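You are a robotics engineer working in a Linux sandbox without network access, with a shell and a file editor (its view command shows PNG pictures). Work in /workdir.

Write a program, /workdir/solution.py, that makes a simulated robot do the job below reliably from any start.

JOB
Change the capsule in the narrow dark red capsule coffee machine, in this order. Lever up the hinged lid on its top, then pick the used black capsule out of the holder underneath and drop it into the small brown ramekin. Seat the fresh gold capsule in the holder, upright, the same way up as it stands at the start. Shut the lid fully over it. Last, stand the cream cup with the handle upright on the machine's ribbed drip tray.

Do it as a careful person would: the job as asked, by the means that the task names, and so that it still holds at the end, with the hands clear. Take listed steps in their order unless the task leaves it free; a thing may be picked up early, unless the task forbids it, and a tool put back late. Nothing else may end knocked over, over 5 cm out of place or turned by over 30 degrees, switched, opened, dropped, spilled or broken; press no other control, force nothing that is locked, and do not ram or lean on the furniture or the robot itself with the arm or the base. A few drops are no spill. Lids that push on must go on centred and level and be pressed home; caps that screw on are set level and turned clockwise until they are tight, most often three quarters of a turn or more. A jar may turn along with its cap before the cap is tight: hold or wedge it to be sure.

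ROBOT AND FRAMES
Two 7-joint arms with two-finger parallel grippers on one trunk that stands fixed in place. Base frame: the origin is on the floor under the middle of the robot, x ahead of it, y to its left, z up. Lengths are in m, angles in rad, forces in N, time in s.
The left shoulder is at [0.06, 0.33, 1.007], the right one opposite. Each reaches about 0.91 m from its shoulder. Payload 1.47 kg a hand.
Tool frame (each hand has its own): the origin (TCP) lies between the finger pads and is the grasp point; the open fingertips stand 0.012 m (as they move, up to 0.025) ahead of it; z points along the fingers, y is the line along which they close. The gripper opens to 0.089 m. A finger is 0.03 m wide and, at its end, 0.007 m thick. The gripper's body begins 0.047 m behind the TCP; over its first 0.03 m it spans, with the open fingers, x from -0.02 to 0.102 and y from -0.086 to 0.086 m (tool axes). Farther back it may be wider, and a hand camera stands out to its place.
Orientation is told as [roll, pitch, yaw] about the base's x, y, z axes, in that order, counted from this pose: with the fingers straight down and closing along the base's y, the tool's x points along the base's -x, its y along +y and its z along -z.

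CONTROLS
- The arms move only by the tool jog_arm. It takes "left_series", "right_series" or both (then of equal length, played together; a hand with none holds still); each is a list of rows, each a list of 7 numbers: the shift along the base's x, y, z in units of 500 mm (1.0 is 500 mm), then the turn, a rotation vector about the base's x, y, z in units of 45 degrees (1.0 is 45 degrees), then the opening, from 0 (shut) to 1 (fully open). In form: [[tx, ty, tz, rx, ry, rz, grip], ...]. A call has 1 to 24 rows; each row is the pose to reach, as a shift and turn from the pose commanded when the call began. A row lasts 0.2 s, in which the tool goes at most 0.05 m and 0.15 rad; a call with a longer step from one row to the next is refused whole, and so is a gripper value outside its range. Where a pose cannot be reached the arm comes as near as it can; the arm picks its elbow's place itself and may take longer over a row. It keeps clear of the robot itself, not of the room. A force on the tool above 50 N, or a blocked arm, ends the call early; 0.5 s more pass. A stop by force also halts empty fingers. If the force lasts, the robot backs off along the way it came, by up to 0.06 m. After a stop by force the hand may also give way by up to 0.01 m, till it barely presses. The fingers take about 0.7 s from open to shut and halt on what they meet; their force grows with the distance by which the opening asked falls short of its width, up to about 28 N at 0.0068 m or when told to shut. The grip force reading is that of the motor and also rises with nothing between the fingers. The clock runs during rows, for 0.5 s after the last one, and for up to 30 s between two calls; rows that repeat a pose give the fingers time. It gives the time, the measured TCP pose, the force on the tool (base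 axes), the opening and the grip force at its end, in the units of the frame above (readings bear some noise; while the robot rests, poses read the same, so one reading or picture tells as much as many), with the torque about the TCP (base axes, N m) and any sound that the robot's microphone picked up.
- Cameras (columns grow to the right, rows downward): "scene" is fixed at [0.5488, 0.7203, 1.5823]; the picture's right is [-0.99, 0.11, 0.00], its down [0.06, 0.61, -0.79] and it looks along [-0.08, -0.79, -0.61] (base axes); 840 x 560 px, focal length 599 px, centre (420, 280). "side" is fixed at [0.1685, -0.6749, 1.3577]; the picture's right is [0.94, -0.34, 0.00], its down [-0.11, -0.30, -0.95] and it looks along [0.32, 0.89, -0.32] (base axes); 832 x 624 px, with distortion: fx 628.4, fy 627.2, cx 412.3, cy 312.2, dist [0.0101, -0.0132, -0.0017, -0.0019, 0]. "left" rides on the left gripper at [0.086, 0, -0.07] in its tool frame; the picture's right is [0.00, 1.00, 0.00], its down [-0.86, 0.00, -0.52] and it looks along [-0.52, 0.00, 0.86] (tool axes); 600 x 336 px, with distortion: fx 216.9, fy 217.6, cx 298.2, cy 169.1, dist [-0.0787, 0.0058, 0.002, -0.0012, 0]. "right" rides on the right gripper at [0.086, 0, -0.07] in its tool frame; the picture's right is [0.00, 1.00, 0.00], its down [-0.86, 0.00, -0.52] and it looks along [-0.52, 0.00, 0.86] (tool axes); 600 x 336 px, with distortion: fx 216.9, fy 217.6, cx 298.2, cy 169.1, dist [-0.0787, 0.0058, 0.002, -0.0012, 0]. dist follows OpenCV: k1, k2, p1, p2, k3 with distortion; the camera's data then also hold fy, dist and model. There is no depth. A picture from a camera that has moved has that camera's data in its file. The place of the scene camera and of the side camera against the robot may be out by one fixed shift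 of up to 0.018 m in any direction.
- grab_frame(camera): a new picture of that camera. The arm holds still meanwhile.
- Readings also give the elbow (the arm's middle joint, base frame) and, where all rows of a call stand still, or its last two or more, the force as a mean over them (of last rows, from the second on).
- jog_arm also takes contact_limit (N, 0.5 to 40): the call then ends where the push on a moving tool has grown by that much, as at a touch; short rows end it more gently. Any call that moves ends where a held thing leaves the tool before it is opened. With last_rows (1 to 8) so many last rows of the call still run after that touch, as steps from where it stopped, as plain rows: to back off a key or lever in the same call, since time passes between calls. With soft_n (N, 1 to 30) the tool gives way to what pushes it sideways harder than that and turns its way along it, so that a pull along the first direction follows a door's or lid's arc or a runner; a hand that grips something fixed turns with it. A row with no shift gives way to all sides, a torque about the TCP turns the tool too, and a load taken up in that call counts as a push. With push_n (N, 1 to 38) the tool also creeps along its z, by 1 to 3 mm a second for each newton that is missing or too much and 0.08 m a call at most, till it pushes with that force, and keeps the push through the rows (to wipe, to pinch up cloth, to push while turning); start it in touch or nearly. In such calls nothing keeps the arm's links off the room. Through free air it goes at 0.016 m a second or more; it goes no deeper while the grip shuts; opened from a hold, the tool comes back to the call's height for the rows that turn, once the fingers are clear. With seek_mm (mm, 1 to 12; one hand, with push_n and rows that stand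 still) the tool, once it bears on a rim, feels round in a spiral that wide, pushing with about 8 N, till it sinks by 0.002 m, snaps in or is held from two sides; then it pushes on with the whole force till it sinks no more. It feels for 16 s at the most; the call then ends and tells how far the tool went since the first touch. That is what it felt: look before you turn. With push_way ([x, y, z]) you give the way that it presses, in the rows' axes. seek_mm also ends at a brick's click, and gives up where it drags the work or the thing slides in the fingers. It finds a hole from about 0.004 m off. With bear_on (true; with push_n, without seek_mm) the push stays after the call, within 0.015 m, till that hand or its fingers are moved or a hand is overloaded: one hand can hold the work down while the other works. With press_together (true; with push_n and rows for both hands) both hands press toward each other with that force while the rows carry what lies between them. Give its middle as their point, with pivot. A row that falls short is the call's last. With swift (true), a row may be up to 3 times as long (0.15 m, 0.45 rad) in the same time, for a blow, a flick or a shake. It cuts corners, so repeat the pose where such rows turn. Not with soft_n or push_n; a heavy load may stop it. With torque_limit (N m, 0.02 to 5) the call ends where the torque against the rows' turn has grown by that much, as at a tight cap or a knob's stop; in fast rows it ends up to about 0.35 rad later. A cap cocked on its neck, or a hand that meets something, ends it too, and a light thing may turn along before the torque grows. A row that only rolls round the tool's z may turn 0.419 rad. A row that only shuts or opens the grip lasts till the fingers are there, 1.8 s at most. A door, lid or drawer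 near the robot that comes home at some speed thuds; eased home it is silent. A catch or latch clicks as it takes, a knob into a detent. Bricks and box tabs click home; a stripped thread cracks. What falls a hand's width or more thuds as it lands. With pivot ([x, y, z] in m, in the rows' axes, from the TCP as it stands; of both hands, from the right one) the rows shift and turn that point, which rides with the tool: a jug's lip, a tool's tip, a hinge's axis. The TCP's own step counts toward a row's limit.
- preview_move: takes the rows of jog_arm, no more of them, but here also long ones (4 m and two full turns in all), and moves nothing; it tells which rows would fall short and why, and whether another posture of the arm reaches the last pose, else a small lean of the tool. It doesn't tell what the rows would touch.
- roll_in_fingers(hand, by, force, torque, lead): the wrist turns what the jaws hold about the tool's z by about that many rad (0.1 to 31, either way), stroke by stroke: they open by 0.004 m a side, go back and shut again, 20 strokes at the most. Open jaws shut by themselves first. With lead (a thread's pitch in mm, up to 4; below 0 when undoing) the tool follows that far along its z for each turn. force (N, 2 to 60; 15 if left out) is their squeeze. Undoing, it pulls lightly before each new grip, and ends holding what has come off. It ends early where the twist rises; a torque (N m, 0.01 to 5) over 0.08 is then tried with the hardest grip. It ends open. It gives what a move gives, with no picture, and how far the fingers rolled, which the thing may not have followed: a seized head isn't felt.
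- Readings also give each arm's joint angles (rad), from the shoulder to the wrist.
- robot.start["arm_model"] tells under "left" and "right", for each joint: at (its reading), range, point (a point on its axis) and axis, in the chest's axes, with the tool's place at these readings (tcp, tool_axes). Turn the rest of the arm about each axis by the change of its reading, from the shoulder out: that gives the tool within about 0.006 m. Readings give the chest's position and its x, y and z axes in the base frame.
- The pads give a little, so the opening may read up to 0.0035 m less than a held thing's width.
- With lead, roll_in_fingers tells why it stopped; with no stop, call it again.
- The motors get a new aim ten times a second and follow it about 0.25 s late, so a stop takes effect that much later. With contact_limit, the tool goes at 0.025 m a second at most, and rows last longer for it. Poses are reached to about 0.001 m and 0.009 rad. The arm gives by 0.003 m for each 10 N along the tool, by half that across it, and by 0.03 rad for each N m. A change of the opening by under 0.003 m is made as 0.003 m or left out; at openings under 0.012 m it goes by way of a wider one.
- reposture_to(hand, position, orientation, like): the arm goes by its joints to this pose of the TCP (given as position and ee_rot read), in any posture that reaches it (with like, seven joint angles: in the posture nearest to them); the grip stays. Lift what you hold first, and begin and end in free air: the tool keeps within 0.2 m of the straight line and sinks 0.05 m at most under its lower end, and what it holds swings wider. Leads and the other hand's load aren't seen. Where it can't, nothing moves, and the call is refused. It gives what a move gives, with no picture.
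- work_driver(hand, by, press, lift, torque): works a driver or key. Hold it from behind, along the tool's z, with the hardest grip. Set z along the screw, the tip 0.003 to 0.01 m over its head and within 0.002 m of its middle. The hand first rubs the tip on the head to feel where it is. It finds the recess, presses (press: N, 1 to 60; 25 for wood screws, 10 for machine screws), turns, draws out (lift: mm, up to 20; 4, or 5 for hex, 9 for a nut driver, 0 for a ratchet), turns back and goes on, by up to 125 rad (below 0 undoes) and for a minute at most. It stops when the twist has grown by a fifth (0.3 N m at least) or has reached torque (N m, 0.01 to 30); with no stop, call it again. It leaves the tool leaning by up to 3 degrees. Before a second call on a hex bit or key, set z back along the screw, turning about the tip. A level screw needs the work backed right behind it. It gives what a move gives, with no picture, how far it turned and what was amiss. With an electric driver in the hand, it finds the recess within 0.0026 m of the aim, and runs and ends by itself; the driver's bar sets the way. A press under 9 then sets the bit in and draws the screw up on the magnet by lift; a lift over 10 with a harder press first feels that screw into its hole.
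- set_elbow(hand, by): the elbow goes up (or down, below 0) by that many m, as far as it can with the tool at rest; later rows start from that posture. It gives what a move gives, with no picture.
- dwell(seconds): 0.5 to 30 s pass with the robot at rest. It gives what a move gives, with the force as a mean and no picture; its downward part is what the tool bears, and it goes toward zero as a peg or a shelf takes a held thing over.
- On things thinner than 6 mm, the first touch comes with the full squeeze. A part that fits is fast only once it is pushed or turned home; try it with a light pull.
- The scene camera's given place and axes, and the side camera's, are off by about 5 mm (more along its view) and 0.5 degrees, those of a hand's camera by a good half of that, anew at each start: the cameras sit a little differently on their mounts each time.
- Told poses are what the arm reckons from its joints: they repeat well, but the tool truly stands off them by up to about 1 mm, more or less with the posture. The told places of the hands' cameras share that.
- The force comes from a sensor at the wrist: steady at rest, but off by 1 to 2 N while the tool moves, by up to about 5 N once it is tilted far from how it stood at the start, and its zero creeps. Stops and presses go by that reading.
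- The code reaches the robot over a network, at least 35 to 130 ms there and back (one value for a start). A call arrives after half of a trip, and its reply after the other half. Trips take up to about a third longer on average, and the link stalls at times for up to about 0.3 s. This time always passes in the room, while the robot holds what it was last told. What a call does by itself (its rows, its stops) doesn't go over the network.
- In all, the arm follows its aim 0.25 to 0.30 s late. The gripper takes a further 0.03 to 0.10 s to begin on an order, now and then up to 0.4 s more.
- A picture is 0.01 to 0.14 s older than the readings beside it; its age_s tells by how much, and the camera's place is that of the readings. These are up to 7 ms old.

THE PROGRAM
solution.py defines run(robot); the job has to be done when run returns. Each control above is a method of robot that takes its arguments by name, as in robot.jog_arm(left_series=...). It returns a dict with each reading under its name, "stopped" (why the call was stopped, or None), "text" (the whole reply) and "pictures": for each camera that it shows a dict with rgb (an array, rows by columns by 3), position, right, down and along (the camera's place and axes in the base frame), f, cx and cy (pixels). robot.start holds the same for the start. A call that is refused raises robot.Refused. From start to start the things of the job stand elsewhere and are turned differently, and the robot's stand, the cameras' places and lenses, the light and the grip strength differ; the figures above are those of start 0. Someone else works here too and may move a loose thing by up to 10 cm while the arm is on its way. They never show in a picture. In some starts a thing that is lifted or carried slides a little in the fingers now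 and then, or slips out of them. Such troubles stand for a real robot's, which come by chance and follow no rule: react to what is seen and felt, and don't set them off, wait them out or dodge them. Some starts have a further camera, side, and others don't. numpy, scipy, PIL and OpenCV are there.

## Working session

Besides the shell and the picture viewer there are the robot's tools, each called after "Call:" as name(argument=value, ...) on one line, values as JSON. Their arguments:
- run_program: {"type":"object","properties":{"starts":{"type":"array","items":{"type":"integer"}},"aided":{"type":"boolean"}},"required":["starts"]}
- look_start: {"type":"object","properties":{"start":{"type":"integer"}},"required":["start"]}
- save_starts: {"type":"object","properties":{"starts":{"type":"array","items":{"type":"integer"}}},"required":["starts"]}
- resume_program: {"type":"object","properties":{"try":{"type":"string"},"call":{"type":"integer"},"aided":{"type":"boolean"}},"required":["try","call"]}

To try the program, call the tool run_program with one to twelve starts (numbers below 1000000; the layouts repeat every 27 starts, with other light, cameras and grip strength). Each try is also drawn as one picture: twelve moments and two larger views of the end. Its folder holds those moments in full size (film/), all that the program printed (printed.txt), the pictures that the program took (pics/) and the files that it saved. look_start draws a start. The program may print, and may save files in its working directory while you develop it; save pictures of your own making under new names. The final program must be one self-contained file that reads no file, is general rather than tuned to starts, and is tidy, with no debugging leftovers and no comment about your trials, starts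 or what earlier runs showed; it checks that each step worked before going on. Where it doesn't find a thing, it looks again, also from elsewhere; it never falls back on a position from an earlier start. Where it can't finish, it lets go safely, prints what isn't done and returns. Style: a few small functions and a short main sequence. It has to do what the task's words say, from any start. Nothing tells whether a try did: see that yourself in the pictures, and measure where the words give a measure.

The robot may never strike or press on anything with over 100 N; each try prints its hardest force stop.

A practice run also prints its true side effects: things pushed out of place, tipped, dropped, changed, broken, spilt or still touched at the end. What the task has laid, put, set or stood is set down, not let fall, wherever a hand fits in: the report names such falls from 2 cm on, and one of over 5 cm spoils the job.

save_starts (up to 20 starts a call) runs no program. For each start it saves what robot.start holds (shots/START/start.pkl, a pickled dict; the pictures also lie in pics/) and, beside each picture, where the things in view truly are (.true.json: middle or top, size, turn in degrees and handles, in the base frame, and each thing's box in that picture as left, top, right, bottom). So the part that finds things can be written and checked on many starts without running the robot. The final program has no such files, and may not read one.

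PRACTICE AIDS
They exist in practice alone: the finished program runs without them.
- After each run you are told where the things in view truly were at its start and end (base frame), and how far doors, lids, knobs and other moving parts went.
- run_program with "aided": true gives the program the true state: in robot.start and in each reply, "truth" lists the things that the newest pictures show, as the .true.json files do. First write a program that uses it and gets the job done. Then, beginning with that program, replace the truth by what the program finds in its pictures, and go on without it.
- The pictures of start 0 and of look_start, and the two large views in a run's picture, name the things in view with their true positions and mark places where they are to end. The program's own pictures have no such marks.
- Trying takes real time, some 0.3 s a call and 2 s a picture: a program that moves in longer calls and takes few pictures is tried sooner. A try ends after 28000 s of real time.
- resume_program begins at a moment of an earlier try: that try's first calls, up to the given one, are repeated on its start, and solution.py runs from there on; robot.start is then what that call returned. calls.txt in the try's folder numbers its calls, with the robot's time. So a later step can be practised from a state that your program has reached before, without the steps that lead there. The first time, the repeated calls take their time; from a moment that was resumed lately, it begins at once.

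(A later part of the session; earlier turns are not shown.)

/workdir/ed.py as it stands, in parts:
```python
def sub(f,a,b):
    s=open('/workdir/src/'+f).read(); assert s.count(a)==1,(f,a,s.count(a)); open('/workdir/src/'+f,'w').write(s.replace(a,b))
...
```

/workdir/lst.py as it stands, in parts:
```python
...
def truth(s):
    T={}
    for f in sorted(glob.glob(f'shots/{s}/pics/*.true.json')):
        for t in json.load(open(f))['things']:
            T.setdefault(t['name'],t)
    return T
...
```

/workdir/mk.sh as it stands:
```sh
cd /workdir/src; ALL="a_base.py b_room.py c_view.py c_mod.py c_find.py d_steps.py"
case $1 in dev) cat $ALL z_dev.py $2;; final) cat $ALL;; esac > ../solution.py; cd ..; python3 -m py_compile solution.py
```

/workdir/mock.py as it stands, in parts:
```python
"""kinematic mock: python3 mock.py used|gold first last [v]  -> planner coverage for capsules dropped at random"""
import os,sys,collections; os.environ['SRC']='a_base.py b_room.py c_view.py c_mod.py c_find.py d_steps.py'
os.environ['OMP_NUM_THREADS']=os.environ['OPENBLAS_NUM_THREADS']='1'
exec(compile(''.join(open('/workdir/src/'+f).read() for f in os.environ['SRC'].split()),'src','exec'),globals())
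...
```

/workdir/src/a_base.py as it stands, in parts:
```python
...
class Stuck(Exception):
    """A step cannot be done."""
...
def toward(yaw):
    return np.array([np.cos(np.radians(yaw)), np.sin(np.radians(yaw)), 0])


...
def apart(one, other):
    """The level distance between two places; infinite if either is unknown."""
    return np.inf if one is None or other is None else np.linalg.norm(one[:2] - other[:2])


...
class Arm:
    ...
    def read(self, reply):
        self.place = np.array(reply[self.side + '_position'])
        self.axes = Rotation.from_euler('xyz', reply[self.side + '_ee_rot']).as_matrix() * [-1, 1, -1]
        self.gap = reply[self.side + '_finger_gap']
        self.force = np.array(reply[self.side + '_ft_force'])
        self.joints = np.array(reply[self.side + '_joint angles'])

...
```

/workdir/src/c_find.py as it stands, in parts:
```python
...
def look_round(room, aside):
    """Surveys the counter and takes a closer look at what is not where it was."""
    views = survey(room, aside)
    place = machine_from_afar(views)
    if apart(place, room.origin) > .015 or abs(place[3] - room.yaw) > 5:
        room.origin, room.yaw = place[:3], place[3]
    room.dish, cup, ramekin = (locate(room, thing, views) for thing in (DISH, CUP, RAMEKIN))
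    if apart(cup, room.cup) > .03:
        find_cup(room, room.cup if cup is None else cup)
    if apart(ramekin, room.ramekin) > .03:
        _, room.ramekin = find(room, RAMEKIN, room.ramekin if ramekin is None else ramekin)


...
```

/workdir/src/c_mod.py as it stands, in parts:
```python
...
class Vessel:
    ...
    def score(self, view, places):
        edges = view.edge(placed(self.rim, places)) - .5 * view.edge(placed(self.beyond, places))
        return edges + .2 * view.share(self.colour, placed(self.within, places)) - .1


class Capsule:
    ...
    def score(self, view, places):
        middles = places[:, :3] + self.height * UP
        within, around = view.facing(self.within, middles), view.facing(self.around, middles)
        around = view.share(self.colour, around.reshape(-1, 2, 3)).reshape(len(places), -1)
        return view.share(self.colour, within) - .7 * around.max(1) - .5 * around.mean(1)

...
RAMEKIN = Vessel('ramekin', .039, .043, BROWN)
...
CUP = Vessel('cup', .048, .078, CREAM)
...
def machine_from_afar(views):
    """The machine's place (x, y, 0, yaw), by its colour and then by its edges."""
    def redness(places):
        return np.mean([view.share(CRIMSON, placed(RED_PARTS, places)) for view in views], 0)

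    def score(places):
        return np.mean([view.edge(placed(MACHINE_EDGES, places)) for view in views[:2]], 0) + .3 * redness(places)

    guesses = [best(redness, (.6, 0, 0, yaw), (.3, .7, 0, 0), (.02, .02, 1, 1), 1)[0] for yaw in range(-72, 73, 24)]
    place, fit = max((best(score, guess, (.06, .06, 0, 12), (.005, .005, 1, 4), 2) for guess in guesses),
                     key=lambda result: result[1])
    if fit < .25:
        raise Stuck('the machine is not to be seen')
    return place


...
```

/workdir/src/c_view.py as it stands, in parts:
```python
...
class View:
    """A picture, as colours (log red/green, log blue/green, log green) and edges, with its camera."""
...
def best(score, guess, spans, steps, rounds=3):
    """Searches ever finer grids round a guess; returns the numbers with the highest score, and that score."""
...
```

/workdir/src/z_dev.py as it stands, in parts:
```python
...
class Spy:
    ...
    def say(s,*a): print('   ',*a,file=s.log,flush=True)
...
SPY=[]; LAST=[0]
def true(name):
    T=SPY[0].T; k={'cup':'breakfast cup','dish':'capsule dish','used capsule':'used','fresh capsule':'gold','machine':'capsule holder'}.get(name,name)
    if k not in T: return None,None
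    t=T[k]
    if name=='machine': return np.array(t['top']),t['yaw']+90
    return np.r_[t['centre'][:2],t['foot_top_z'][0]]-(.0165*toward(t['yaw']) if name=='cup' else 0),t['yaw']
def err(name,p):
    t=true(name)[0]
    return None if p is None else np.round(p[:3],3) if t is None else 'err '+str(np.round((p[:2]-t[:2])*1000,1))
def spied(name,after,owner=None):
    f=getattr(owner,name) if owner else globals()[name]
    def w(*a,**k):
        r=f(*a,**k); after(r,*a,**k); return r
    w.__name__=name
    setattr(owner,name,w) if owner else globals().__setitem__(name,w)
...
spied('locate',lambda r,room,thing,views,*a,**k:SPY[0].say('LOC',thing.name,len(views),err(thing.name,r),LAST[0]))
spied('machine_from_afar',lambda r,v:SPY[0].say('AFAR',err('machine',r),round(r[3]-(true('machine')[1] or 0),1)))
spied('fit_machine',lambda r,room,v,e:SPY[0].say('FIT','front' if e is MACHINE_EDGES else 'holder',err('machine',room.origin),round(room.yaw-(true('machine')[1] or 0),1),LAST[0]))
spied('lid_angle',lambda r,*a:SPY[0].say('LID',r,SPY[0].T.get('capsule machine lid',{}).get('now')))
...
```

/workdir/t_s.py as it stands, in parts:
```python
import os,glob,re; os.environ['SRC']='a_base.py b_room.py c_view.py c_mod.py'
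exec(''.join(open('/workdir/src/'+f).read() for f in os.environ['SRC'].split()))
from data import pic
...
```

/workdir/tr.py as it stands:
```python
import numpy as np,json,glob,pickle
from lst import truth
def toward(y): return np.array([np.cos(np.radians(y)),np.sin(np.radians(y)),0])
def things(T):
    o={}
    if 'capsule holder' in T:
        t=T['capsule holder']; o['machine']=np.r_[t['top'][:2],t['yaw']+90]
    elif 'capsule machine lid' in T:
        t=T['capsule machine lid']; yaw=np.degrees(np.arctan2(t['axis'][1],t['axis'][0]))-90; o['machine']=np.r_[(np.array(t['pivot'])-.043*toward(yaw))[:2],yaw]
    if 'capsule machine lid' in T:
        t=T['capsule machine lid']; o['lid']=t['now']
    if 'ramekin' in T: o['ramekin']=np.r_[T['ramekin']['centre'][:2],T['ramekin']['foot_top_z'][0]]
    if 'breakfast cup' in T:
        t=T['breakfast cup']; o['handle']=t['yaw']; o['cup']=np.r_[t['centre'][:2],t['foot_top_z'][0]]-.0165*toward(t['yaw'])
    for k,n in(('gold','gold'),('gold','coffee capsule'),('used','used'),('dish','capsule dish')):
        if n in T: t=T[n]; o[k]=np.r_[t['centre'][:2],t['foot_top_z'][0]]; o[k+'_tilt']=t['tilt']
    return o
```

Call:
run_program(starts=[200,201,202,203,204,205,206,207,208,209,210,211], aided=false)

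```text
start 200: the program ran to its end; ended at 270 s after 187 calls; force stops 0; side effects: none; picture: runs/023_start200/film.png
truly, at the start (base frame, m): capsule machine lid middle [0.623, 0.14, 1.097], turned to -0.0 degrees (shut 0.0, open 80.0); ramekin middle [0.413, 0.056, 0.881], turned -74.0 degrees; coffee capsule middle [0.46, 0.285, 0.877], turned 180.0 degrees; capsule holder top [0.635, 0.14, 1.065], turned -90.0 degrees; breakfast cup middle [0.472, -0.314, 0.898], turned -57.0 degrees; capsule machine drip tray top [0.622, 0.14, 0.88], turned -90.0 degrees
truly, at the end (base frame, m): capsule machine lid middle [0.623, 0.141, 1.097], turned to -0.0 degrees (shut 0.0, open 80.0); coffee capsule middle [0.417, 0.049, 0.877], turned 176.0 degrees; ramekin middle [0.413, 0.056, 0.881], turned -74.0 degrees; coffee capsule middle [0.636, 0.14, 1.078], turned 176.0 degrees; capsule holder top [0.636, 0.141, 1.065], turned -90.0 degrees; breakfast cup middle [0.63, 0.165, 0.918], turned 55.0 degrees; capsule machine drip tray top [0.623, 0.141, 0.88], turned -90.0 degrees; capsule dish middle [0.5, 0.29, 0.871], turned 180.0 degrees; blender lid middle [0.72, 0.44, 1.222], turned -90.0 degrees; coffee machine lid middle [0.738, -0.18, 1.166], turned to -0.0 degrees (shut 0.0, open 100.0); blender jug middle [0.72, 0.415, 1.113], turned -90.0 degrees
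truly, parts that move: capsule machine lid turns from 0 (shut) to 80 (open) degrees: -0 at the start, -0 to 80 on the way, -0 at the end; coffee machine lid turns from 0 (shut) to 100 (open) degrees: -0 at the start, -0 to -0 on the way, -0 at the end; coffee machine switch turns from -7 (shut) to 7 (open) degrees: -7 at the start, -7 to -7 on the way, -7 at the end; kettle switch turns from 0 (shut) to 14 (open) degrees: 0 at the start, 0 to 0 on the way, 0 at the end; kettle lid turns from 0 (shut) to 82 (open) degrees: -0 at the start, -0 to -0 on the way, -0 at the end; tea towel drawer slides from 0 (shut) to 328 (open) mm: -0 at the start, -0 to -0 on the way, -0 at the end; capsule machine power switch turns from 0 (shut) to 50 (open) degrees: 0 at the start, 0 to 0.1 on the way, 0.1 at the end; long coffee button slides from 0 (shut) to 3 (open) mm: -0 at the start, -0 to -0 on the way, -0 at the end
Done.

start 201: the program ran to its end; ended at 342 s after 227 calls; force stops 0; side effects: none; picture: runs/023_start201/film.png
truly, at the start (base frame, m): capsule machine lid middle [0.673, 0.04, 1.097], turned to -0.0 degrees (shut 0.0, open 80.0); ramekin middle [0.588, -0.124, 0.881], turned 103.0 degrees; coffee capsule middle [0.51, 0.185, 0.877], turned 180.0 degrees; capsule holder top [0.685, 0.04, 1.065], turned -90.0 degrees; breakfast cup middle [0.459, -0.128, 0.898], turned -110.0 degrees; capsule machine drip tray top [0.672, 0.04, 0.88], turned -90.0 degrees
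truly, at the end (base frame, m): capsule machine lid middle [0.672, 0.041, 1.097], turned to -0.0 degrees (shut 0.0, open 80.0); coffee capsule middle [0.592, -0.133, 0.877], turned 125.0 degrees; ramekin middle [0.588, -0.124, 0.881], turned 103.0 degrees; coffee capsule middle [0.685, 0.04, 1.078], turned 168.0 degrees; capsule holder top [0.684, 0.041, 1.065], turned -90.0 degrees; breakfast cup middle [0.659, 0.025, 0.918], turned -86.0 degrees; capsule machine drip tray top [0.671, 0.041, 0.88], turned -90.0 degrees; blender lid middle [0.77, 0.34, 1.222], turned -90.0 degrees
truly, parts that move: capsule machine lid turns from 0 (shut) to 80 (open) degrees: -0 at the start, -0 to 79.1 on the way, -0 at the end; capsule machine power switch turns from 0 (shut) to 50 (open) degrees: 0 at the start, 0 to 0.1 on the way, 0.1 at the end; long coffee button slides from 0 (shut) to 3 (open) mm: -0 at the start, -0 to -0 on the way, -0 at the end; coffee machine switch turns from -7 (shut) to 7 (open) degrees: -7 at the start, -7 to -7 on the way, -7 at the end; coffee machine lid turns from 0 (shut) to 100 (open) degrees: -0 at the start, -0 to -0 on the way, -0 at the end; espresso button slides from 0 (shut) to 3 (open) mm: -0 at the start, -0 to -0 on the way, -0 at the end; candle drawer slides from 0 (shut) to 328 (open) mm: 0 at the start, 0 to 0 on the way, 0 at the end; blender speed dial turns from 0 (shut) to 120 (open) degrees: 0 at the start, 0 to 0 on the way, 0 at the end
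seat_fresh_capsule: the fresh capsule does not show between the fingers
Done.

start 202: the program ran to its end; ended at 281 s after 199 calls; force stops 0; side effects: none; picture: runs/023_start202/film.png
truly, at the start (base frame, m): capsule machine lid middle [0.673, 0.14, 1.097], turned to -0.0 degrees (shut 0.0, open 80.0); ramekin middle [0.503, -0.039, 0.881], turned 91.0 degrees; coffee capsule middle [0.51, 0.285, 0.877], turned 180.0 degrees; capsule holder top [0.685, 0.14, 1.065], turned -90.0 degrees; breakfast cup middle [0.491, -0.323, 0.898], turned 15.0 degrees; capsule machine drip tray top [0.672, 0.14, 0.88], turned -90.0 degrees
truly, at the end (base frame, m): capsule machine lid middle [0.675, 0.141, 1.097], turned to -0.0 degrees (shut 0.0, open 80.0); coffee capsule middle [0.505, -0.041, 0.877], turned -175.0 degrees; ramekin middle [0.503, -0.039, 0.881], turned 91.0 degrees; coffee capsule middle [0.688, 0.142, 1.078], turned 178.0 degrees; capsule holder top [0.687, 0.141, 1.065], turned -90.0 degrees; breakfast cup middle [0.668, 0.152, 0.918], turned 51.0 degrees; capsule machine drip tray top [0.674, 0.142, 0.88], turned -90.0 degrees; capsule dish middle [0.55, 0.29, 0.871], turned -180.0 degrees
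truly, parts that move: capsule machine lid turns from 0 (shut) to 80 (open) degrees: -0 at the start, -0 to 80 on the way, -0 at the end; coffee machine switch turns from -7 (shut) to 7 (open) degrees: -7 at the start, -7 to -7 on the way, -7 at the end; kettle lid turns from 0 (shut) to 82 (open) degrees: -0 at the start, -0 to -0 on the way, -0 at the end; kettle switch turns from 0 (shut) to 14 (open) degrees: 0 at the start, 0 to 0 on the way, 0 at the end; coffee machine lid turns from 0 (shut) to 100 (open) degrees: -0 at the start, -0 to -0 on the way, -0 at the end; tea towel drawer slides from 0 (shut) to 328 (open) mm: -0 at the start, -0 to -0 on the way, -0 at the end; capsule machine power switch turns from 0 (shut) to 50 (open) degrees: 0 at the start, 0 to 0.2 on the way, 0.2 at the end; long coffee button slides from 0 (shut) to 3 (open) mm: -0 at the start, -0 to -0 on the way, -0 at the end
Done.

start 203: the program ran to its end; ended at 280 s after 193 calls; force stops 1, the hardest at 50 N; side effects: none; picture: runs/023_start203/film.png
truly, at the start (base frame, m): capsule machine lid middle [0.673, 0.09, 1.097], turned to -0.0 degrees (shut 0.0, open 80.0); ramekin middle [0.494, 0.068, 0.881], turned -99.0 degrees; coffee capsule middle [0.51, 0.235, 0.877], turned 180.0 degrees; capsule holder top [0.685, 0.09, 1.065], turned -90.0 degrees; breakfast cup middle [0.549, -0.398, 0.898], turned -143.0 degrees; capsule machine drip tray top [0.672, 0.09, 0.88], turned -90.0 degrees
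truly, at the end (base frame, m): capsule machine lid middle [0.673, 0.09, 1.097], turned to -0.0 degrees (shut 0.0, open 80.0); coffee capsule middle [0.503, 0.069, 0.877], turned 176.0 degrees; ramekin middle [0.494, 0.068, 0.881], turned -99.0 degrees; coffee capsule middle [0.686, 0.09, 1.078], turned -180.0 degrees; capsule holder top [0.686, 0.09, 1.065], turned -90.0 degrees; breakfast cup middle [0.652, 0.079, 0.918], turned -118.0 degrees; capsule machine drip tray top [0.673, 0.09, 0.88], turned -90.0 degrees; capsule dish middle [0.55, 0.24, 0.871], turned 180.0 degrees
truly, parts that move: capsule machine lid turns from 0 (shut) to 80 (open) degrees: -0 at the start, -0 to 80 on the way, -0 at the end; coffee machine switch turns from -7 (shut) to 7 (open) degrees: -7 at the start, -7 to -7 on the way, -7 at the end; coffee machine lid turns from 0 (shut) to 100 (open) degrees: -0 at the start, -0 to -0 on the way, -0 at the end; kettle lid turns from 0 (shut) to 82 (open) degrees: -0 at the start, -0 to -0 on the way, -0 at the end; kettle switch turns from 0 (shut) to 14 (open) degrees: 0 at the start, 0 to 0 on the way, 0 at the end; tea towel drawer slides from 0 (shut) to 328 (open) mm: -0 at the start, -0 to -0 on the way, -0 at the end; capsule machine power switch turns from 0 (shut) to 50 (open) degrees: 0 at the start, 0 to 0.1 on the way, 0.1 at the end; long coffee button slides from 0 (shut) to 3 (open) mm: -0 at the start, -0 to -0 on the way, -0 at the end
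Done.

start 204: the program ran to its end; ended at 256 s after 191 calls; force stops 1, the hardest at 50 N; side effects: none; picture: runs/023_start204/film.png
truly, at the start (base frame, m): capsule machine lid middle [0.623, 0.09, 1.097], turned to -0.0 degrees (shut 0.0, open 80.0); ramekin middle [0.392, 0.089, 0.881], turned 52.0 degrees; coffee capsule middle [0.46, 0.235, 0.877], turned 180.0 degrees; capsule holder top [0.635, 0.09, 1.065], turned -90.0 degrees; breakfast cup middle [0.477, -0.261, 0.898], turned 83.0 degrees; capsule machine drip tray top [0.622, 0.09, 0.88], turned -90.0 degrees
truly, at the end (base frame, m): capsule machine lid middle [0.624, 0.092, 1.097], turned to -0.0 degrees (shut 0.0, open 80.0); coffee capsule middle [0.399, 0.087, 0.877], turned 172.0 degrees; ramekin middle [0.392, 0.089, 0.881], turned 52.0 degrees; coffee capsule middle [0.638, 0.093, 1.078], turned -175.0 degrees; capsule holder top [0.637, 0.092, 1.065], turned -91.0 degrees; breakfast cup middle [0.594, 0.097, 0.918], turned 165.0 degrees; capsule machine drip tray top [0.624, 0.092, 0.88], turned -91.0 degrees; blender lid middle [0.72, 0.39, 1.222], turned -90.0 degrees; coffee machine lid middle [0.738, -0.23, 1.166], turned to -0.0 degrees (shut 0.0, open 100.0); capsule dish middle [0.5, 0.24, 0.871], turned -180.0 degrees; blender jug middle [0.72, 0.365, 1.113], turned -90.0 degrees; blender speed dial middle [0.627, 0.39, 0.945], turned to 0.0 degrees (shut 0.0, open 120.0)
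truly, parts that move: capsule machine lid turns from 0 (shut) to 80 (open) degrees: -0 at the start, -0 to 78.9 on the way, -0 at the end; blender speed dial turns from 0 (shut) to 120 (open) degrees: 0 at the start, 0 to 0 on the way, 0 at the end; coffee machine lid turns from 0 (shut) to 100 (open) degrees: -0 at the start, -0 to -0 on the way, -0 at the end; coffee machine switch turns from -7 (shut) to 7 (open) degrees: -7 at the start, -7 to -7 on the way, -7 at the end; kettle lid turns from 0 (shut) to 82 (open) degrees: -0 at the start, -0 to -0 on the way, -0 at the end; kettle switch turns from 0 (shut) to 14 (open) degrees: 0 at the start, 0 to 0 on the way, 0 at the end; tea towel drawer slides from 0 (shut) to 328 (open) mm: -0 at the start, -0 to -0 on the way, -0 at the end; capsule machine power switch turns from 0 (shut) to 50 (open) degrees: 0 at the start, 0 to 0.2 on the way, 0.2 at the end
Done.

start 205: the program ran to its end; ended at 359 s after 259 calls; force stops 0; side effects: none; picture: runs/023_start205/film.png
truly, at the start (base frame, m): capsule machine lid middle [0.61, -0.412, 1.097], turned to -0.0 degrees (shut 0.0, open 80.0); ramekin middle [0.395, -0.421, 0.881], turned -108.0 degrees; coffee capsule middle [0.598, -0.194, 0.877], turned 135.0 degrees; capsule holder top [0.619, -0.421, 1.065], turned -135.0 degrees; breakfast cup middle [0.165, -0.546, 0.898], turned -58.0 degrees; capsule machine drip tray top [0.61, -0.412, 0.88], turned -135.0 degrees
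truly, at the end (base frame, m): capsule machine lid middle [0.611, -0.413, 1.097], turned to -0.0 degrees (shut 0.0, open 80.0); coffee capsule middle [0.393, -0.426, 0.877], turned 126.0 degrees; ramekin middle [0.395, -0.421, 0.881], turned -108.0 degrees; coffee capsule middle [0.619, -0.421, 1.078], turned 136.0 degrees; capsule holder top [0.619, -0.421, 1.065], turned -135.0 degrees; breakfast cup middle [0.591, -0.411, 0.918], turned -143.0 degrees; capsule machine drip tray top [0.61, -0.412, 0.88], turned -135.0 degrees
truly, parts that move: capsule machine lid turns from 0 (shut) to 80 (open) degrees: -0 at the start, -0 to 80 on the way, -0 at the end; coffee machine switch turns from -7 (shut) to 7 (open) degrees: -7 at the start, -7 to -7 on the way, -7 at the end; coffee machine lid turns from 0 (shut) to 100 (open) degrees: -0 at the start, -0 to -0 on the way, -0 at the end; kettle switch turns from 0 (shut) to 14 (open) degrees: 0 at the start, 0 to 0 on the way, 0 at the end; kettle lid turns from 0 (shut) to 82 (open) degrees: -0 at the start, -0 to -0 on the way, -0 at the end; tea towel drawer slides from 0 (shut) to 328 (open) mm: -0 at the start, -0 to -0 on the way, -0 at the end; long coffee button slides from 0 (shut) to 3 (open) mm: -0 at the start, -0 to -0 on the way, -0 at the end; espresso button slides from 0 (shut) to 3 (open) mm: -0 at the start, -0 to -0 on the way, -0 at the end
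remove_used_capsule: the right arm was stopped on its way (stopped in row 6 (right hand): the held thing left the tool; the commanded pose is now the measured one)
serve_cup: the machine is not to be seen
serve_cup: the machine is not to be seen
Done.

start 206: the program ran to its end; ended at 289 s after 212 calls; force stops 0; side effects: none; picture: runs/023_start206/film.png
truly, at the start (base frame, m): capsule machine lid middle [0.673, 0.14, 1.097], turned to -0.0 degrees (shut 0.0, open 80.0); ramekin middle [0.455, 0.099, 0.881], turned 179.0 degrees; coffee capsule middle [0.51, 0.285, 0.877], turned 180.0 degrees; capsule holder top [0.685, 0.14, 1.065], turned -90.0 degrees; breakfast cup middle [0.48, -0.316, 0.898], turned -150.0 degrees; capsule machine drip tray top [0.672, 0.14, 0.88], turned -90.0 degrees
truly, at the end (base frame, m): capsule machine lid middle [0.673, 0.142, 1.097], turned to -0.0 degrees (shut 0.0, open 80.0); coffee capsule middle [0.455, 0.098, 0.877], turned -175.0 degrees; ramekin middle [0.455, 0.099, 0.881], turned 179.0 degrees; coffee capsule middle [0.685, 0.141, 1.078], turned 176.0 degrees; capsule holder top [0.686, 0.142, 1.065], turned -90.0 degrees; breakfast cup middle [0.653, 0.133, 0.918], turned -128.0 degrees; capsule machine drip tray top [0.673, 0.142, 0.88], turned -90.0 degrees; capsule dish middle [0.55, 0.29, 0.871], turned 180.0 degrees
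truly, parts that move: capsule machine lid turns from 0 (shut) to 80 (open) degrees: -0 at the start, -0 to 80 on the way, -0 at the end; coffee machine switch turns from -7 (shut) to 7 (open) degrees: -7 at the start, -7 to -7 on the way, -7 at the end; kettle lid turns from 0 (shut) to 82 (open) degrees: -0 at the start, -0 to -0 on the way, -0 at the end; kettle switch turns from 0 (shut) to 14 (open) degrees: 0 at the start, 0 to 0 on the way, 0 at the end; coffee machine lid turns from 0 (shut) to 100 (open) degrees: -0 at the start, -0 to -0 on the way, -0 at the end; tea towel drawer slides from 0 (shut) to 328 (open) mm: -0 at the start, -0 to -0 on the way, -0 at the end; capsule machine power switch turns from 0 (shut) to 50 (open) degrees: 0 at the start, 0 to 0.1 on the way, 0.1 at the end; long coffee button slides from 0 (shut) to 3 (open) mm: -0 at the start, -0 to -0 on the way, -0 at the end
seat_fresh_capsule: the fresh capsule does not show between the fingers
Done.

start 207: the program ran to its end; ended at 299 s after 195 calls; force stops 0; side effects: none; picture: runs/023_start207/film.png
truly, at the start (base frame, m): capsule machine lid middle [0.673, 0.09, 1.097], turned to -0.0 degrees (shut 0.0, open 80.0); ramekin middle [0.532, -0.033, 0.881], turned -170.0 degrees; coffee capsule middle [0.51, 0.235, 0.877], turned 180.0 degrees; capsule holder top [0.685, 0.09, 1.065], turned -90.0 degrees; breakfast cup middle [0.498, -0.417, 0.898], turned 115.0 degrees; capsule machine drip tray top [0.672, 0.09, 0.88], turned -90.0 degrees
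truly, at the end (base frame, m): capsule machine lid middle [0.672, 0.092, 1.097], turned to -0.0 degrees (shut 0.0, open 80.0); coffee capsule middle [0.538, -0.037, 0.877], turned -174.0 degrees; ramekin middle [0.532, -0.033, 0.881], turned -170.0 degrees; coffee capsule middle [0.684, 0.092, 1.078], turned -179.0 degrees; capsule holder top [0.685, 0.092, 1.065], turned -90.0 degrees; breakfast cup middle [0.645, 0.094, 0.918], turned 168.0 degrees; capsule machine drip tray top [0.672, 0.092, 0.88], turned -90.0 degrees; capsule dish middle [0.55, 0.24, 0.871], turned 180.0 degrees
truly, parts that move: capsule machine lid turns from 0 (shut) to 80 (open) degrees: -0 at the start, -0 to 79.9 on the way, -0 at the end; kettle switch turns from 0 (shut) to 14 (open) degrees: 0 at the start, 0 to 0 on the way, 0 at the end; kettle lid turns from 0 (shut) to 82 (open) degrees: -0 at the start, -0 to -0 on the way, -0 at the end; coffee machine switch turns from -7 (shut) to 7 (open) degrees: -7 at the start, -7 to -7 on the way, -7 at the end; tea towel drawer slides from 0 (shut) to 328 (open) mm: -0 at the start, -0 to -0 on the way, -0 at the end; coffee machine lid turns from 0 (shut) to 100 (open) degrees: -0 at the start, -0 to -0 on the way, -0 at the end; capsule machine power switch turns from 0 (shut) to 50 (open) degrees: 0 at the start, 0 to 0.1 on the way, 0.1 at the end; long coffee button slides from 0 (shut) to 3 (open) mm: -0 at the start, -0 to -0 on the way, -0 at the end
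Done.

start 208: the program ran to its end; ended at 297 s after 194 calls; force stops 0; side effects: none; picture: runs/023_start208/film.png
truly, at the start (base frame, m): capsule machine lid middle [0.673, 0.09, 1.097], turned to -0.0 degrees (shut 0.0, open 80.0); ramekin middle [0.487, -0.079, 0.881], turned -141.0 degrees; coffee capsule middle [0.51, 0.235, 0.877], turned 180.0 degrees; capsule holder top [0.685, 0.09, 1.065], turned -90.0 degrees; breakfast cup middle [0.487, -0.342, 0.898], turned 32.0 degrees; capsule machine drip tray top [0.672, 0.09, 0.88], turned -90.0 degrees
truly, at the end (base frame, m): capsule machine lid middle [0.673, 0.091, 1.097], turned to -0.0 degrees (shut 0.0, open 80.0); coffee capsule middle [0.493, -0.084, 0.877], turned -178.0 degrees; ramekin middle [0.487, -0.079, 0.881], turned -141.0 degrees; coffee capsule middle [0.686, 0.091, 1.078], turned -178.0 degrees; capsule holder top [0.686, 0.091, 1.065], turned -90.0 degrees; breakfast cup middle [0.666, 0.105, 0.918], turned 64.0 degrees; capsule machine drip tray top [0.673, 0.091, 0.88], turned -90.0 degrees; capsule dish middle [0.55, 0.24, 0.871], turned 180.0 degrees
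truly, parts that move: capsule machine lid turns from 0 (shut) to 80 (open) degrees: -0 at the start, -0 to 79.5 on the way, -0 at the end; coffee machine switch turns from -7 (shut) to 7 (open) degrees: -7 at the start, -7 to -7 on the way, -7 at the end; kettle lid turns from 0 (shut) to 82 (open) degrees: -0 at the start, -0 to -0 on the way, -0 at the end; kettle switch turns from 0 (shut) to 14 (open) degrees: 0 at the start, 0 to 0 on the way, 0 at the end; coffee machine lid turns from 0 (shut) to 100 (open) degrees: -0 at the start, -0 to -0 on the way, -0 at the end; tea towel drawer slides from 0 (shut) to 328 (open) mm: -0 at the start, -0 to -0 on the way, -0 at the end; capsule machine power switch turns from 0 (shut) to 50 (open) degrees: 0 at the start, 0 to 0.1 on the way, 0.1 at the end; long coffee button slides from 0 (shut) to 3 (open) mm: -0 at the start, -0 to -0 on the way, -0 at the end
Done.

start 209: the program ran to its end; ended at 272 s after 189 calls; force stops 0; side effects: none; picture: runs/023_start209/film.png
truly, at the start (base frame, m): capsule machine lid middle [0.673, 0.14, 1.097], turned to -0.0 degrees (shut 0.0, open 80.0); ramekin middle [0.536, -0.028, 0.881], turned -130.0 degrees; coffee capsule middle [0.51, 0.285, 0.877], turned 180.0 degrees; capsule holder top [0.685, 0.14, 1.065], turned -90.0 degrees; breakfast cup middle [0.521, -0.192, 0.898], turned -66.0 degrees; capsule machine drip tray top [0.672, 0.14, 0.88], turned -90.0 degrees
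truly, at the end (base frame, m): capsule machine lid middle [0.674, 0.141, 1.097], turned to -0.0 degrees (shut 0.0, open 80.0); coffee capsule middle [0.538, -0.023, 0.877], turned 161.0 degrees; ramekin middle [0.536, -0.028, 0.881], turned -130.0 degrees; coffee capsule middle [0.685, 0.14, 1.078], turned 176.0 degrees; capsule holder top [0.686, 0.141, 1.065], turned -90.0 degrees; breakfast cup middle [0.666, 0.131, 0.918], turned -54.0 degrees; capsule machine drip tray top [0.673, 0.141, 0.88], turned -90.0 degrees; capsule dish middle [0.55, 0.29, 0.871], turned 180.0 degrees
truly, parts that move: capsule machine lid turns from 0 (shut) to 80 (open) degrees: -0 at the start, -0 to 78.8 on the way, -0 at the end; coffee machine switch turns from -7 (shut) to 7 (open) degrees: -7 at the start, -7 to -7 on the way, -7 at the end; coffee machine lid turns from 0 (shut) to 100 (open) degrees: -0 at the start, -0 to -0 on the way, -0 at the end; kettle lid turns from 0 (shut) to 82 (open) degrees: -0 at the start, -0 to -0 on the way, -0 at the end; capsule machine power switch turns from 0 (shut) to 50 (open) degrees: 0 at the start, 0 to 0.1 on the way, 0.1 at the end; kettle switch turns from 0 (shut) to 14 (open) degrees: 0 at the start, 0 to 0 on the way, 0 at the end; long coffee button slides from 0 (shut) to 3 (open) mm: -0 at the start, -0 to -0 on the way, -0 at the end; candle drawer slides from 0 (shut) to 328 (open) mm: 0 at the start, 0 to 0 on the way, 0 at the end
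Done.

start 210: the program ran to its end; ended at 274 s after 189 calls; force stops 0; side effects: none; picture: runs/023_start210/film.png
truly, at the start (base frame, m): capsule machine lid middle [0.723, 0.09, 1.097], turned to -0.0 degrees (shut 0.0, open 80.0); ramekin middle [0.528, 0.018, 0.881], turned -81.0 degrees; coffee capsule middle [0.56, 0.235, 0.877], turned 180.0 degrees; capsule holder top [0.735, 0.09, 1.065], turned -90.0 degrees; breakfast cup middle [0.527, -0.323, 0.898], turned 156.0 degrees; capsule machine drip tray top [0.722, 0.09, 0.88], turned -90.0 degrees
truly, at the end (base frame, m): capsule machine lid middle [0.724, 0.091, 1.097], turned to -0.0 degrees (shut 0.0, open 80.0); coffee capsule middle [0.533, 0.021, 0.877], turned 178.0 degrees; ramekin middle [0.528, 0.018, 0.881], turned -81.0 degrees; coffee capsule middle [0.737, 0.091, 1.078], turned -180.0 degrees; capsule holder top [0.736, 0.091, 1.065], turned -90.0 degrees; breakfast cup middle [0.695, 0.092, 0.918], turned -179.0 degrees; capsule machine drip tray top [0.723, 0.091, 0.88], turned -90.0 degrees
truly, parts that move: capsule machine lid turns from 0 (shut) to 80 (open) degrees: -0 at the start, -0 to 80 on the way, -0 at the end; coffee machine switch turns from -7 (shut) to 7 (open) degrees: -7 at the start, -7 to -7 on the way, -7 at the end; kettle lid turns from 0 (shut) to 82 (open) degrees: -0 at the start, -0 to -0 on the way, -0 at the end; coffee machine lid turns from 0 (shut) to 100 (open) degrees: -0 at the start, -0 to -0 on the way, -0 at the end; kettle switch turns from 0 (shut) to 14 (open) degrees: 0 at the start, 0 to 0 on the way, 0 at the end; tea towel drawer slides from 0 (shut) to 328 (open) mm: -0 at the start, -0 to -0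 on the way, -0 at the end; capsule machine power switch turns from 0 (shut) to 50 (open) degrees: 0 at the start, 0 to 0.1 on the way, 0.1 at the end; long coffee button slides from 0 (shut) to 3 (open) mm: -0 at the start, -0 to -0 on the way, -0 at the end
Done.

start 211: the program ran to its end; ended at 341 s after 221 calls; force stops 0; side effects: none; picture: runs/023_start211/film.png
truly, at the start (base frame, m): capsule machine lid middle [0.723, 0.04, 1.097], turned to -0.0 degrees (shut 0.0, open 80.0); ramekin middle [0.482, -0.204, 0.881], turned -46.0 degrees; coffee capsule middle [0.56, 0.185, 0.877], turned 180.0 degrees; capsule holder top [0.735, 0.04, 1.065], turned -90.0 degrees; breakfast cup middle [0.489, -0.4, 0.898], turned -74.0 degrees; capsule machine drip tray top [0.722, 0.04, 0.88], turned -90.0 degrees
truly, at the end (base frame, m): capsule machine lid middle [0.722, 0.042, 1.097], turned to -0.0 degrees (shut 0.0, open 80.0); coffee capsule middle [0.491, -0.213, 0.877], turned 171.0 degrees; ramekin middle [0.482, -0.204, 0.881], turned -46.0 degrees; coffee capsule middle [0.734, 0.041, 1.078], turned 179.0 degrees; capsule holder top [0.735, 0.042, 1.065], turned -90.0 degrees; breakfast cup middle [0.719, 0.032, 0.918], turned -51.0 degrees; capsule machine drip tray top [0.722, 0.042, 0.88], turned -90.0 degrees
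truly, parts that move: capsule machine lid turns from 0 (shut) to 80 (open) degrees: -0 at the start, -0 to 80 on the way, -0 at the end; coffee machine switch turns from -7 (shut) to 7 (open) degrees: -7 at the start, -7 to -7 on the way, -7 at the end; coffee machine lid turns from 0 (shut) to 100 (open) degrees: -0 at the start, -0 to -0 on the way, -0 at the end; kettle lid turns from 0 (shut) to 82 (open) degrees: -0 at the start, -0 to -0 on the way, -0 at the end; kettle switch turns from 0 (shut) to 14 (open) degrees: 0 at the start, 0 to 0 on the way, 0 at the end; tea towel drawer slides from 0 (shut) to 328 (open) mm: -0 at the start, -0 to -0 on the way, -0 at the end; capsule machine power switch turns from 0 (shut) to 50 (open) degrees: 0 at the start, 0 to 0.1 on the way, 0.1 at the end; candle drawer slides from 0 (shut) to 328 (open) mm: 0 at the start, 0 to 0 on the way, 0 at the end
seat_fresh_capsule: the fresh capsule does not show between the fingers
Done.
```

```bash
cd /workdir; ls runs/023_start205/pics | grep png | tr '\n' ' '; cat runs/023_start205/pics/$(ls runs/023_start205/pics | grep json | sed -n 8p) | head -c 700; echo; grep -n "left the tool" -B3 -A3 runs/023_start205/calls.txt | cut -c1-200; head -3 runs/023_start205/calls.txt | cut -c1-200
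```

```text
000_left.png 000_right.png 000_scene.png 000_side.png 005_left.png 006_right.png 007_scene.png 012_right.png 017_right.png 020_right.png 063_right.png 069_left.png 070_right.png 071_scene.png 075_right.png 091_left.png 092_right.png 093_scene.png 097_right.png 110_right.png 112_right.png 119_right.png 124_left.png 125_right.png 126_scene.png 130_right.png 136_right.png 141_right.png 146_right.png 154_right.png 162_right.png 166_left.png 167_right.png 168_scene.png 171_right.png 197_right.png 201_left.png 202_right.png 203_scene.png 206_right.png 213_right.png 219_right.png 222_right.png 237_right.png 241_left.png 242_right.png 243_scene.png 246_left.png 247_right.png 248_scene.png 257_left.png 258_right.png 259_scene.png 265_right.png 272_right.png 276_right.png 279_right.png 289_right.png {"position": [0.1552, -0.5136, 1.1382], "right": [0.9805, 0.1964, 0.0012], "down": [0.1874, -0.9373, 0.2938], "along": [0.0588, -0.2879, -0.9559], "f": 216.9, "cx": 298.2, "cy": 169.1, "fy": 217.6, "dist": [-0.0787, 0.0058, 0.002, -0.0012, 0], "model": "radial", "age_s": 0.039}
1 0.1 s preview_move
2 1.2 s jog_arm
3 1.3 s preview_move
```

View /workdir/runs/023_start205/film.png

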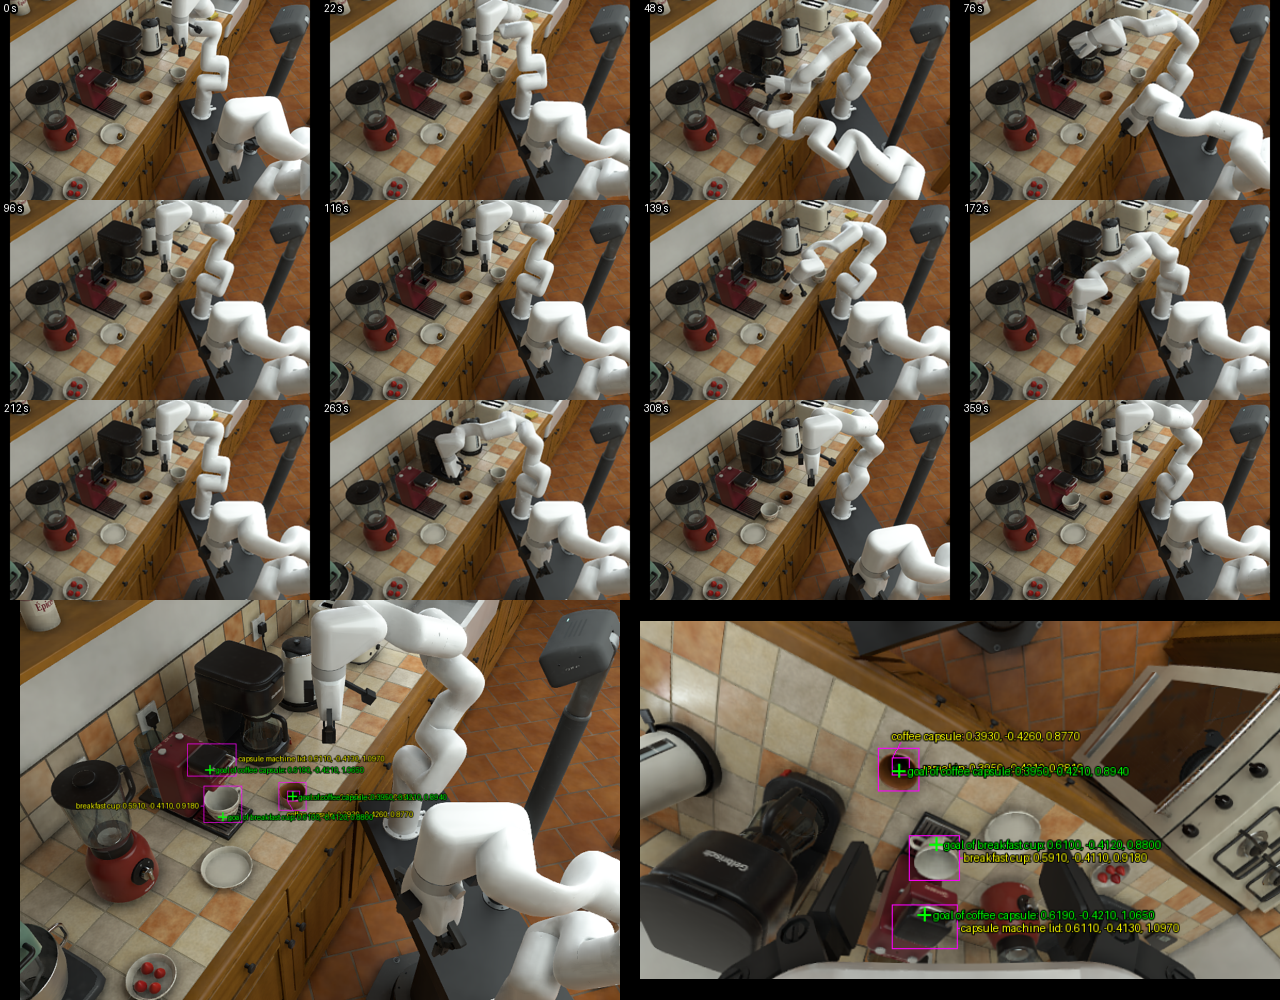

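```bash
cd /workdir && cat > t_far.py <<'E'
import os,sys,glob,json,re; os.environ['OMP_NUM_THREADS']='1'
exec(''.join(open('/workdir/src/'+f).read() for f in 'a_base.py b_room.py c_view.py c_mod.py'.split()).replace("    if fit < .25:\n        raise Stuck('the machine is not to be seen')\n    return place","    return place, fit"))
from tr import things; from lst import truth
np.set_printoptions(precision=3,suppress=True,linewidth=200)
def load(f):
    p=json.load(open(f[:-3]+'json')); p['rgb']=cv2.imread(f)[:,:,::-1]; p['position']=np.array(p['position']); return p
for run in sys.argv[1:]:
    m=things(truth(int(run.split('start')[1])%27))['machine']; out=[]
    for f in sorted(glob.glob(f'runs/{run}/pics/*_scene.png'))[1:]:
        n=int(os.path.basename(f)[:3]); v=[View(load(f'runs/{run}/pics/{n-k:03d}_{c}.png')) for k,c in((2,'left'),(1,'right'),(0,'scene'))]
        place,fit=machine_from_afar(v); out.append('%.2f/%d'%(fit,1000*apart(place,m)))
    print(run,*out,flush=True)
E
python3 t_far.py 023_start20{0,1,2,3,4,5} > /tmp/o1 & python3 t_far.py 023_start20{6,7,8,9} 023_start21{0,1}; wait; cat /tmp/o1
```

```text
023_start206 0.34/2 0.34/0 0.35/0 0.35/0 0.34/0 0.34/0
023_start207 0.35/5 0.35/5 0.35/5 0.35/5 0.35/5
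023_start208 0.34/3 0.34/2 0.34/2 0.33/2 0.34/2
023_start200 0.38/2 0.39/2 0.37/0 0.37/2 0.37/5
023_start201 0.45/4 0.46/4 0.46/4 0.46/4 0.45/2 0.45/2
023_start202 0.35/5 0.34/3 0.34/3 0.32/10 0.35/3
023_start203 0.34/7 0.35/9 0.35/9 0.36/5 0.35/7
023_start204 0.41/7 0.39/3 0.41/3 0.39/3 0.40/5
023_start205 0.34/4 0.34/4 0.34/4 0.34/4 0.34/4 0.33/4 0.25/2 0.17/1 0.25/1Traceback (most recent call last):
  File "/workdir/t_far.py", line 10, in <module>
    n=int(os.path.basename(f)[:3]); v=[View(load(f'runs/{run}/pics/{n-k:03d}_{c}.png')) for k,c in((2,'left'),(1,'right'),(0,'scene'))]
                                            ~~~~^^^^^^^^^^^^^^^^^^^^^^^^^^^^^^^^^^^^^^
  File "/workdir/t_far.py", line 6, in load
    p=json.load(open(f[:-3]+'json')); p['rgb']=cv2.imread(f)[:,:,::-1]; p['position']=np.array(p['position']); return p
                ~~~~^^^^^^^^^^^^^^^
FileNotFoundError: [Errno 2] No such file or directory: 'runs/023_start209/pics/064_left.json'
```

```bash
cd /workdir && python3 - <<'E'
from ed import *
sub('c_mod.py','''    """The machine's place (x, y, 0, yaw), by its colour and then by its edges."""''','''    """The machine's place (x, y, 0, yaw), by its colour and then by its edges; None if it does not show clearly."""''')
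sub('c_mod.py','''    if fit < .25:
        raise Stuck('the machine is not to be seen')
    return place
''','''    return place if fit > .25 else None
''')
sub('c_find.py','''    if apart(place, room.origin) > .015 or abs(place[3] - room.yaw) > 5:
        room.origin, room.yaw = place[:3], place[3]
''','''    if place is not None and (apart(place, room.origin) > .015 or abs(place[3] - room.yaw) > 5):
        room.origin, room.yaw = place[:3], place[3]
    if room.origin is None:
        raise Stuck('the machine is not to be seen')
''')
sub('z_dev.py',"round(r[3]-(true('machine')[1] or 0),1)))\nspied('fit","r is not None and round(r[3]-(true('machine')[1] or 0),1)))\nspied('fit")
E
cat > t_far.py <<'E'
import os,sys,glob,json,re; os.environ['OMP_NUM_THREADS']='1'
exec(''.join(open('/workdir/src/'+f).read() for f in 'a_base.py b_room.py c_view.py c_mod.py'.split()).replace("""max((best(score, guess, (.06, .06, 0, 12), (.005, .005, 1, 4), 2) for guess in guesses),
                     key=lambda result: result[1])
    return place if fit > .25 else None""","0,0\n    return [best(score, guess, (.06, .06, 0, 12), (.005, .005, 1, 4), 2) for guess in guesses]"))
from tr import things; from lst import truth; from data import pic
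for run in sys.argv[1:]:
    m=things(truth(int(run.split('start')[1])%27))['machine']; P=[pic(f) for f in sorted(glob.glob(run+'/p0[123]_*.pkl'))]
    R=machine_from_afar([View(p,p.get('mount',np.zeros(3))) for p in P])
    print('%s %.2f/%.2f'%(run.split('start')[1],max([f for p,f in R if apart(p,m)<.02]+[0]),max([f for p,f in R if apart(p,m)>.02]+[0])),end='; ',flush=True)
E
python3 t_far.py runs/016* runs/018* runs/020* > /tmp/o1 & python3 t_far.py runs/021* runs/022*; wait; cat /tmp/o1; echo
for k in "FIT front" "FIT holder"; do cat runs/02[0-2]*/log.txt runs/018*/log.txt | grep "$k" | awk '{print $NF}' | sort -n | head -8 | tr '\n' ' '; echo $k; done
for k in "LOC cup 1" "LOC ramekin 1" "LOC cup 3" "LOC ramekin 3" "LOC dish" "LOC fresh capsule 3" "LOC fresh capsule 1" "SHOWS cup True" "SHOWS ramekin True" "SHOWS used capsule True" "UPRIGHT True"; do cat runs/02[0-2]*/log.txt | grep "$k" | awk '{print $NF}' | sort -n | head -8 | tr '\n' ' '; echo $k; done
```

```text
100 0.37/0.17; 101 0.36/0.21; 102 0.39/0.17; 103 0.40/0.15; 104 0.38/0.19; 105 0.34/0.19; 106 0.36/0.18; 107 0.34/0.13; 108 0.39/0.22; 104 0.38/0.19; 118 0.41/0.14; 119 0.40/0.22; 121 0.33/0.21; 122 0.38/0.18; 123 0.41/0.18; 124 0.37/0.12; 125 0.38/0.11; 126 0.34/0.12; 0 0.34/0.19; 12 0.41/0.16; 16 0.37/0.14; 23 0.33/0.15; 5 0.35/0.17; 8 0.36/0.19; 1 0.44/0.14; 2 0.43/0.17; 3 0.39/0.16; 4 0.40/0.28; 6 0.36/0.24; 9 0.37/0.17; 16 0.38/0.15; 2 0.44/0.17; 3 0.39/0.16; 4 0.40/0.28; 6 0.36/0.24; 7 0.37/0.14; 
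0.3 0.31 0.31 0.32 0.32 0.32 0.32 0.33 FIT front
0.33 0.34 0.34 0.34 0.35 0.35 0.36 0.36 FIT holder
0.34 0.34 0.34 0.36 0.36 0.36 0.37 0.37 LOC cup 1
0.3 0.31 0.31 0.31 0.34 0.34 0.34 0.34 LOC ramekin 1
0.35 0.36 0.36 0.36 0.36 0.36 0.36 0.36 LOC cup 3
0.15 0.16 0.16 0.16 0.16 0.16 0.16 0.17 LOC ramekin 3
0.33 0.36 0.36 0.36 0.37 0.38 0.39 0.39 LOC dish
0.84 0.94 0.96 0.98 1.02 1.02 1.03 1.03 LOC fresh capsule 3
0.82 0.84 0.85 0.87 0.91 0.93 0.96 0.96 LOC fresh capsule 1
0.27 0.29 0.29 0.29 0.3 0.3 0.31 0.31 SHOWS cup True
0.22 0.22 0.24 0.25 0.25 0.26 0.26 0.26 SHOWS ramekin True
0.39 0.58 0.63 0.63 0.65 0.68 0.72 0.75 SHOWS used capsule True
0.63 0.75 0.77 0.79 0.8 0.82 0.84 0.85 UPRIGHT True
```

```bash
cd /workdir && python3 - <<'E'
from ed import *
sub('c_mod.py','''    """The machine's place (x, y, 0, yaw), by its colour and then by its edges; None if it does not show clearly."""''','''    """The machine's place (x, y, 0, yaw), by its colour and then by its edges, and how well it fits."""''')
sub('c_mod.py','''    place, fit = max((best(score, guess, (.06, .06, 0, 12), (.005, .005, 1, 4), 2) for guess in guesses),
                     key=lambda result: result[1])
    return place if fit > .25 else None
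''','''    return max((best(score, guess, (.06, .06, 0, 12), (.005, .005, 1, 4), 2) for guess in guesses),
               key=lambda result: result[1])
''')
sub('c_find.py','''    place = machine_from_afar(views)
    if place is not None and (apart(place, room.origin) > .015 or abs(place[3] - room.yaw) > 5):
        room.origin, room.yaw = place[:3], place[3]
    if room.origin is None:
        raise Stuck('the machine is not to be seen')
''','''    place, fit = machine_from_afar(views)
    if room.origin is None and fit < .25:
        raise Stuck('the machine is not to be seen')
    if room.origin is None or fit > .3 and (apart(place, room.origin) > .015 or abs(place[3] - room.yaw) > 5):
        room.origin, room.yaw = place[:3], place[3]
''')
import re
s=open('src/z_dev.py').read(); s=re.sub(r"spied\('machine_from_afar'.*\n","spied('machine_from_afar',lambda r,v:SPY[0].say('AFAR',err('machine',r[0]),round(r[0][3]-(true('machine')[1] or 0),1),round(float(r[1]),2)))\n",s); open('src/z_dev.py','w').write(s)
E
cat > t_sh.py <<'E'
import os,sys,glob,json,re; os.environ['OMP_NUM_THREADS']='1'
exec(''.join(open('/workdir/src/'+f).read() for f in 'a_base.py b_room.py c_view.py c_mod.py'.split()))
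from tr import things; from data import pic
np.set_printoptions(precision=2,suppress=True,linewidth=200)
def sc(th,v,foot,span=.004): return best(lambda places: th.score(v, places), np.r_[foot, 0], (span, span, 0, 0), (.002, .002, 1, 1), 1)[1]
for tag,th,key in(('drop_in_ramekin',RAMEKIN,'ramekin'),('carry_cup',CUP,'cup')):
  R=[]
  for f in sorted(glob.glob(f'runs/0[12]*/p*_{tag}_*.pkl')):
    p=pic(f)
    if 'mount' not in p or not p['T']: continue
    v=View(p,p['mount']); foot=things(p['T'])[key]
    if apart(foot,p['tcp'])>(.02 if key=='ramekin' else .065): continue
    R.append([p['tcp'][2]<.94,sc(th,v,foot)]+[max(sc(th,v,foot+d*toward(a)) for a in range(0,360,30)) for d in(.015,.02,.03,.05,.08)])
  R=np.array(R)
  for low in(0,1):
    if (R[:,0]==low).any(): print(tag,low,(R[:,0]==low).sum()); print(np.percentile(R[R[:,0]==low,1:],[0,10,50,90,100],axis=0))
E
python3 t_sh.py
```

```text
drop_in_ramekin 0 41
[[ 0.23  0.05  0.02  0.03 -0.02 -0.04]
 [ 0.29  0.06  0.04  0.05  0.   -0.02]
 [ 0.36  0.08  0.07  0.08  0.02 -0.  ]
 [ 0.43  0.11  0.1   0.11  0.05  0.02]
 [ 0.48  0.15  0.11  0.14  0.06  0.06]]
drop_in_ramekin 1 41
[[ 0.14  0.01  0.01  0.   -0.01 -0.03]
 [ 0.21  0.02  0.02  0.01 -0.   -0.01]
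 [ 0.3   0.05  0.04  0.04  0.02  0.02]
 [ 0.34  0.09  0.06  0.05  0.05  0.04]
 [ 0.4   0.25  0.11  0.06  0.07  0.07]]
carry_cup 0 35
[[0.26 0.14 0.12 0.11 0.1  0.07]
 [0.3  0.17 0.14 0.13 0.11 0.1 ]
 [0.34 0.23 0.19 0.17 0.15 0.14]
 [0.43 0.31 0.29 0.2  0.18 0.18]
 [0.51 0.33 0.33 0.24 0.2  0.24]]
```

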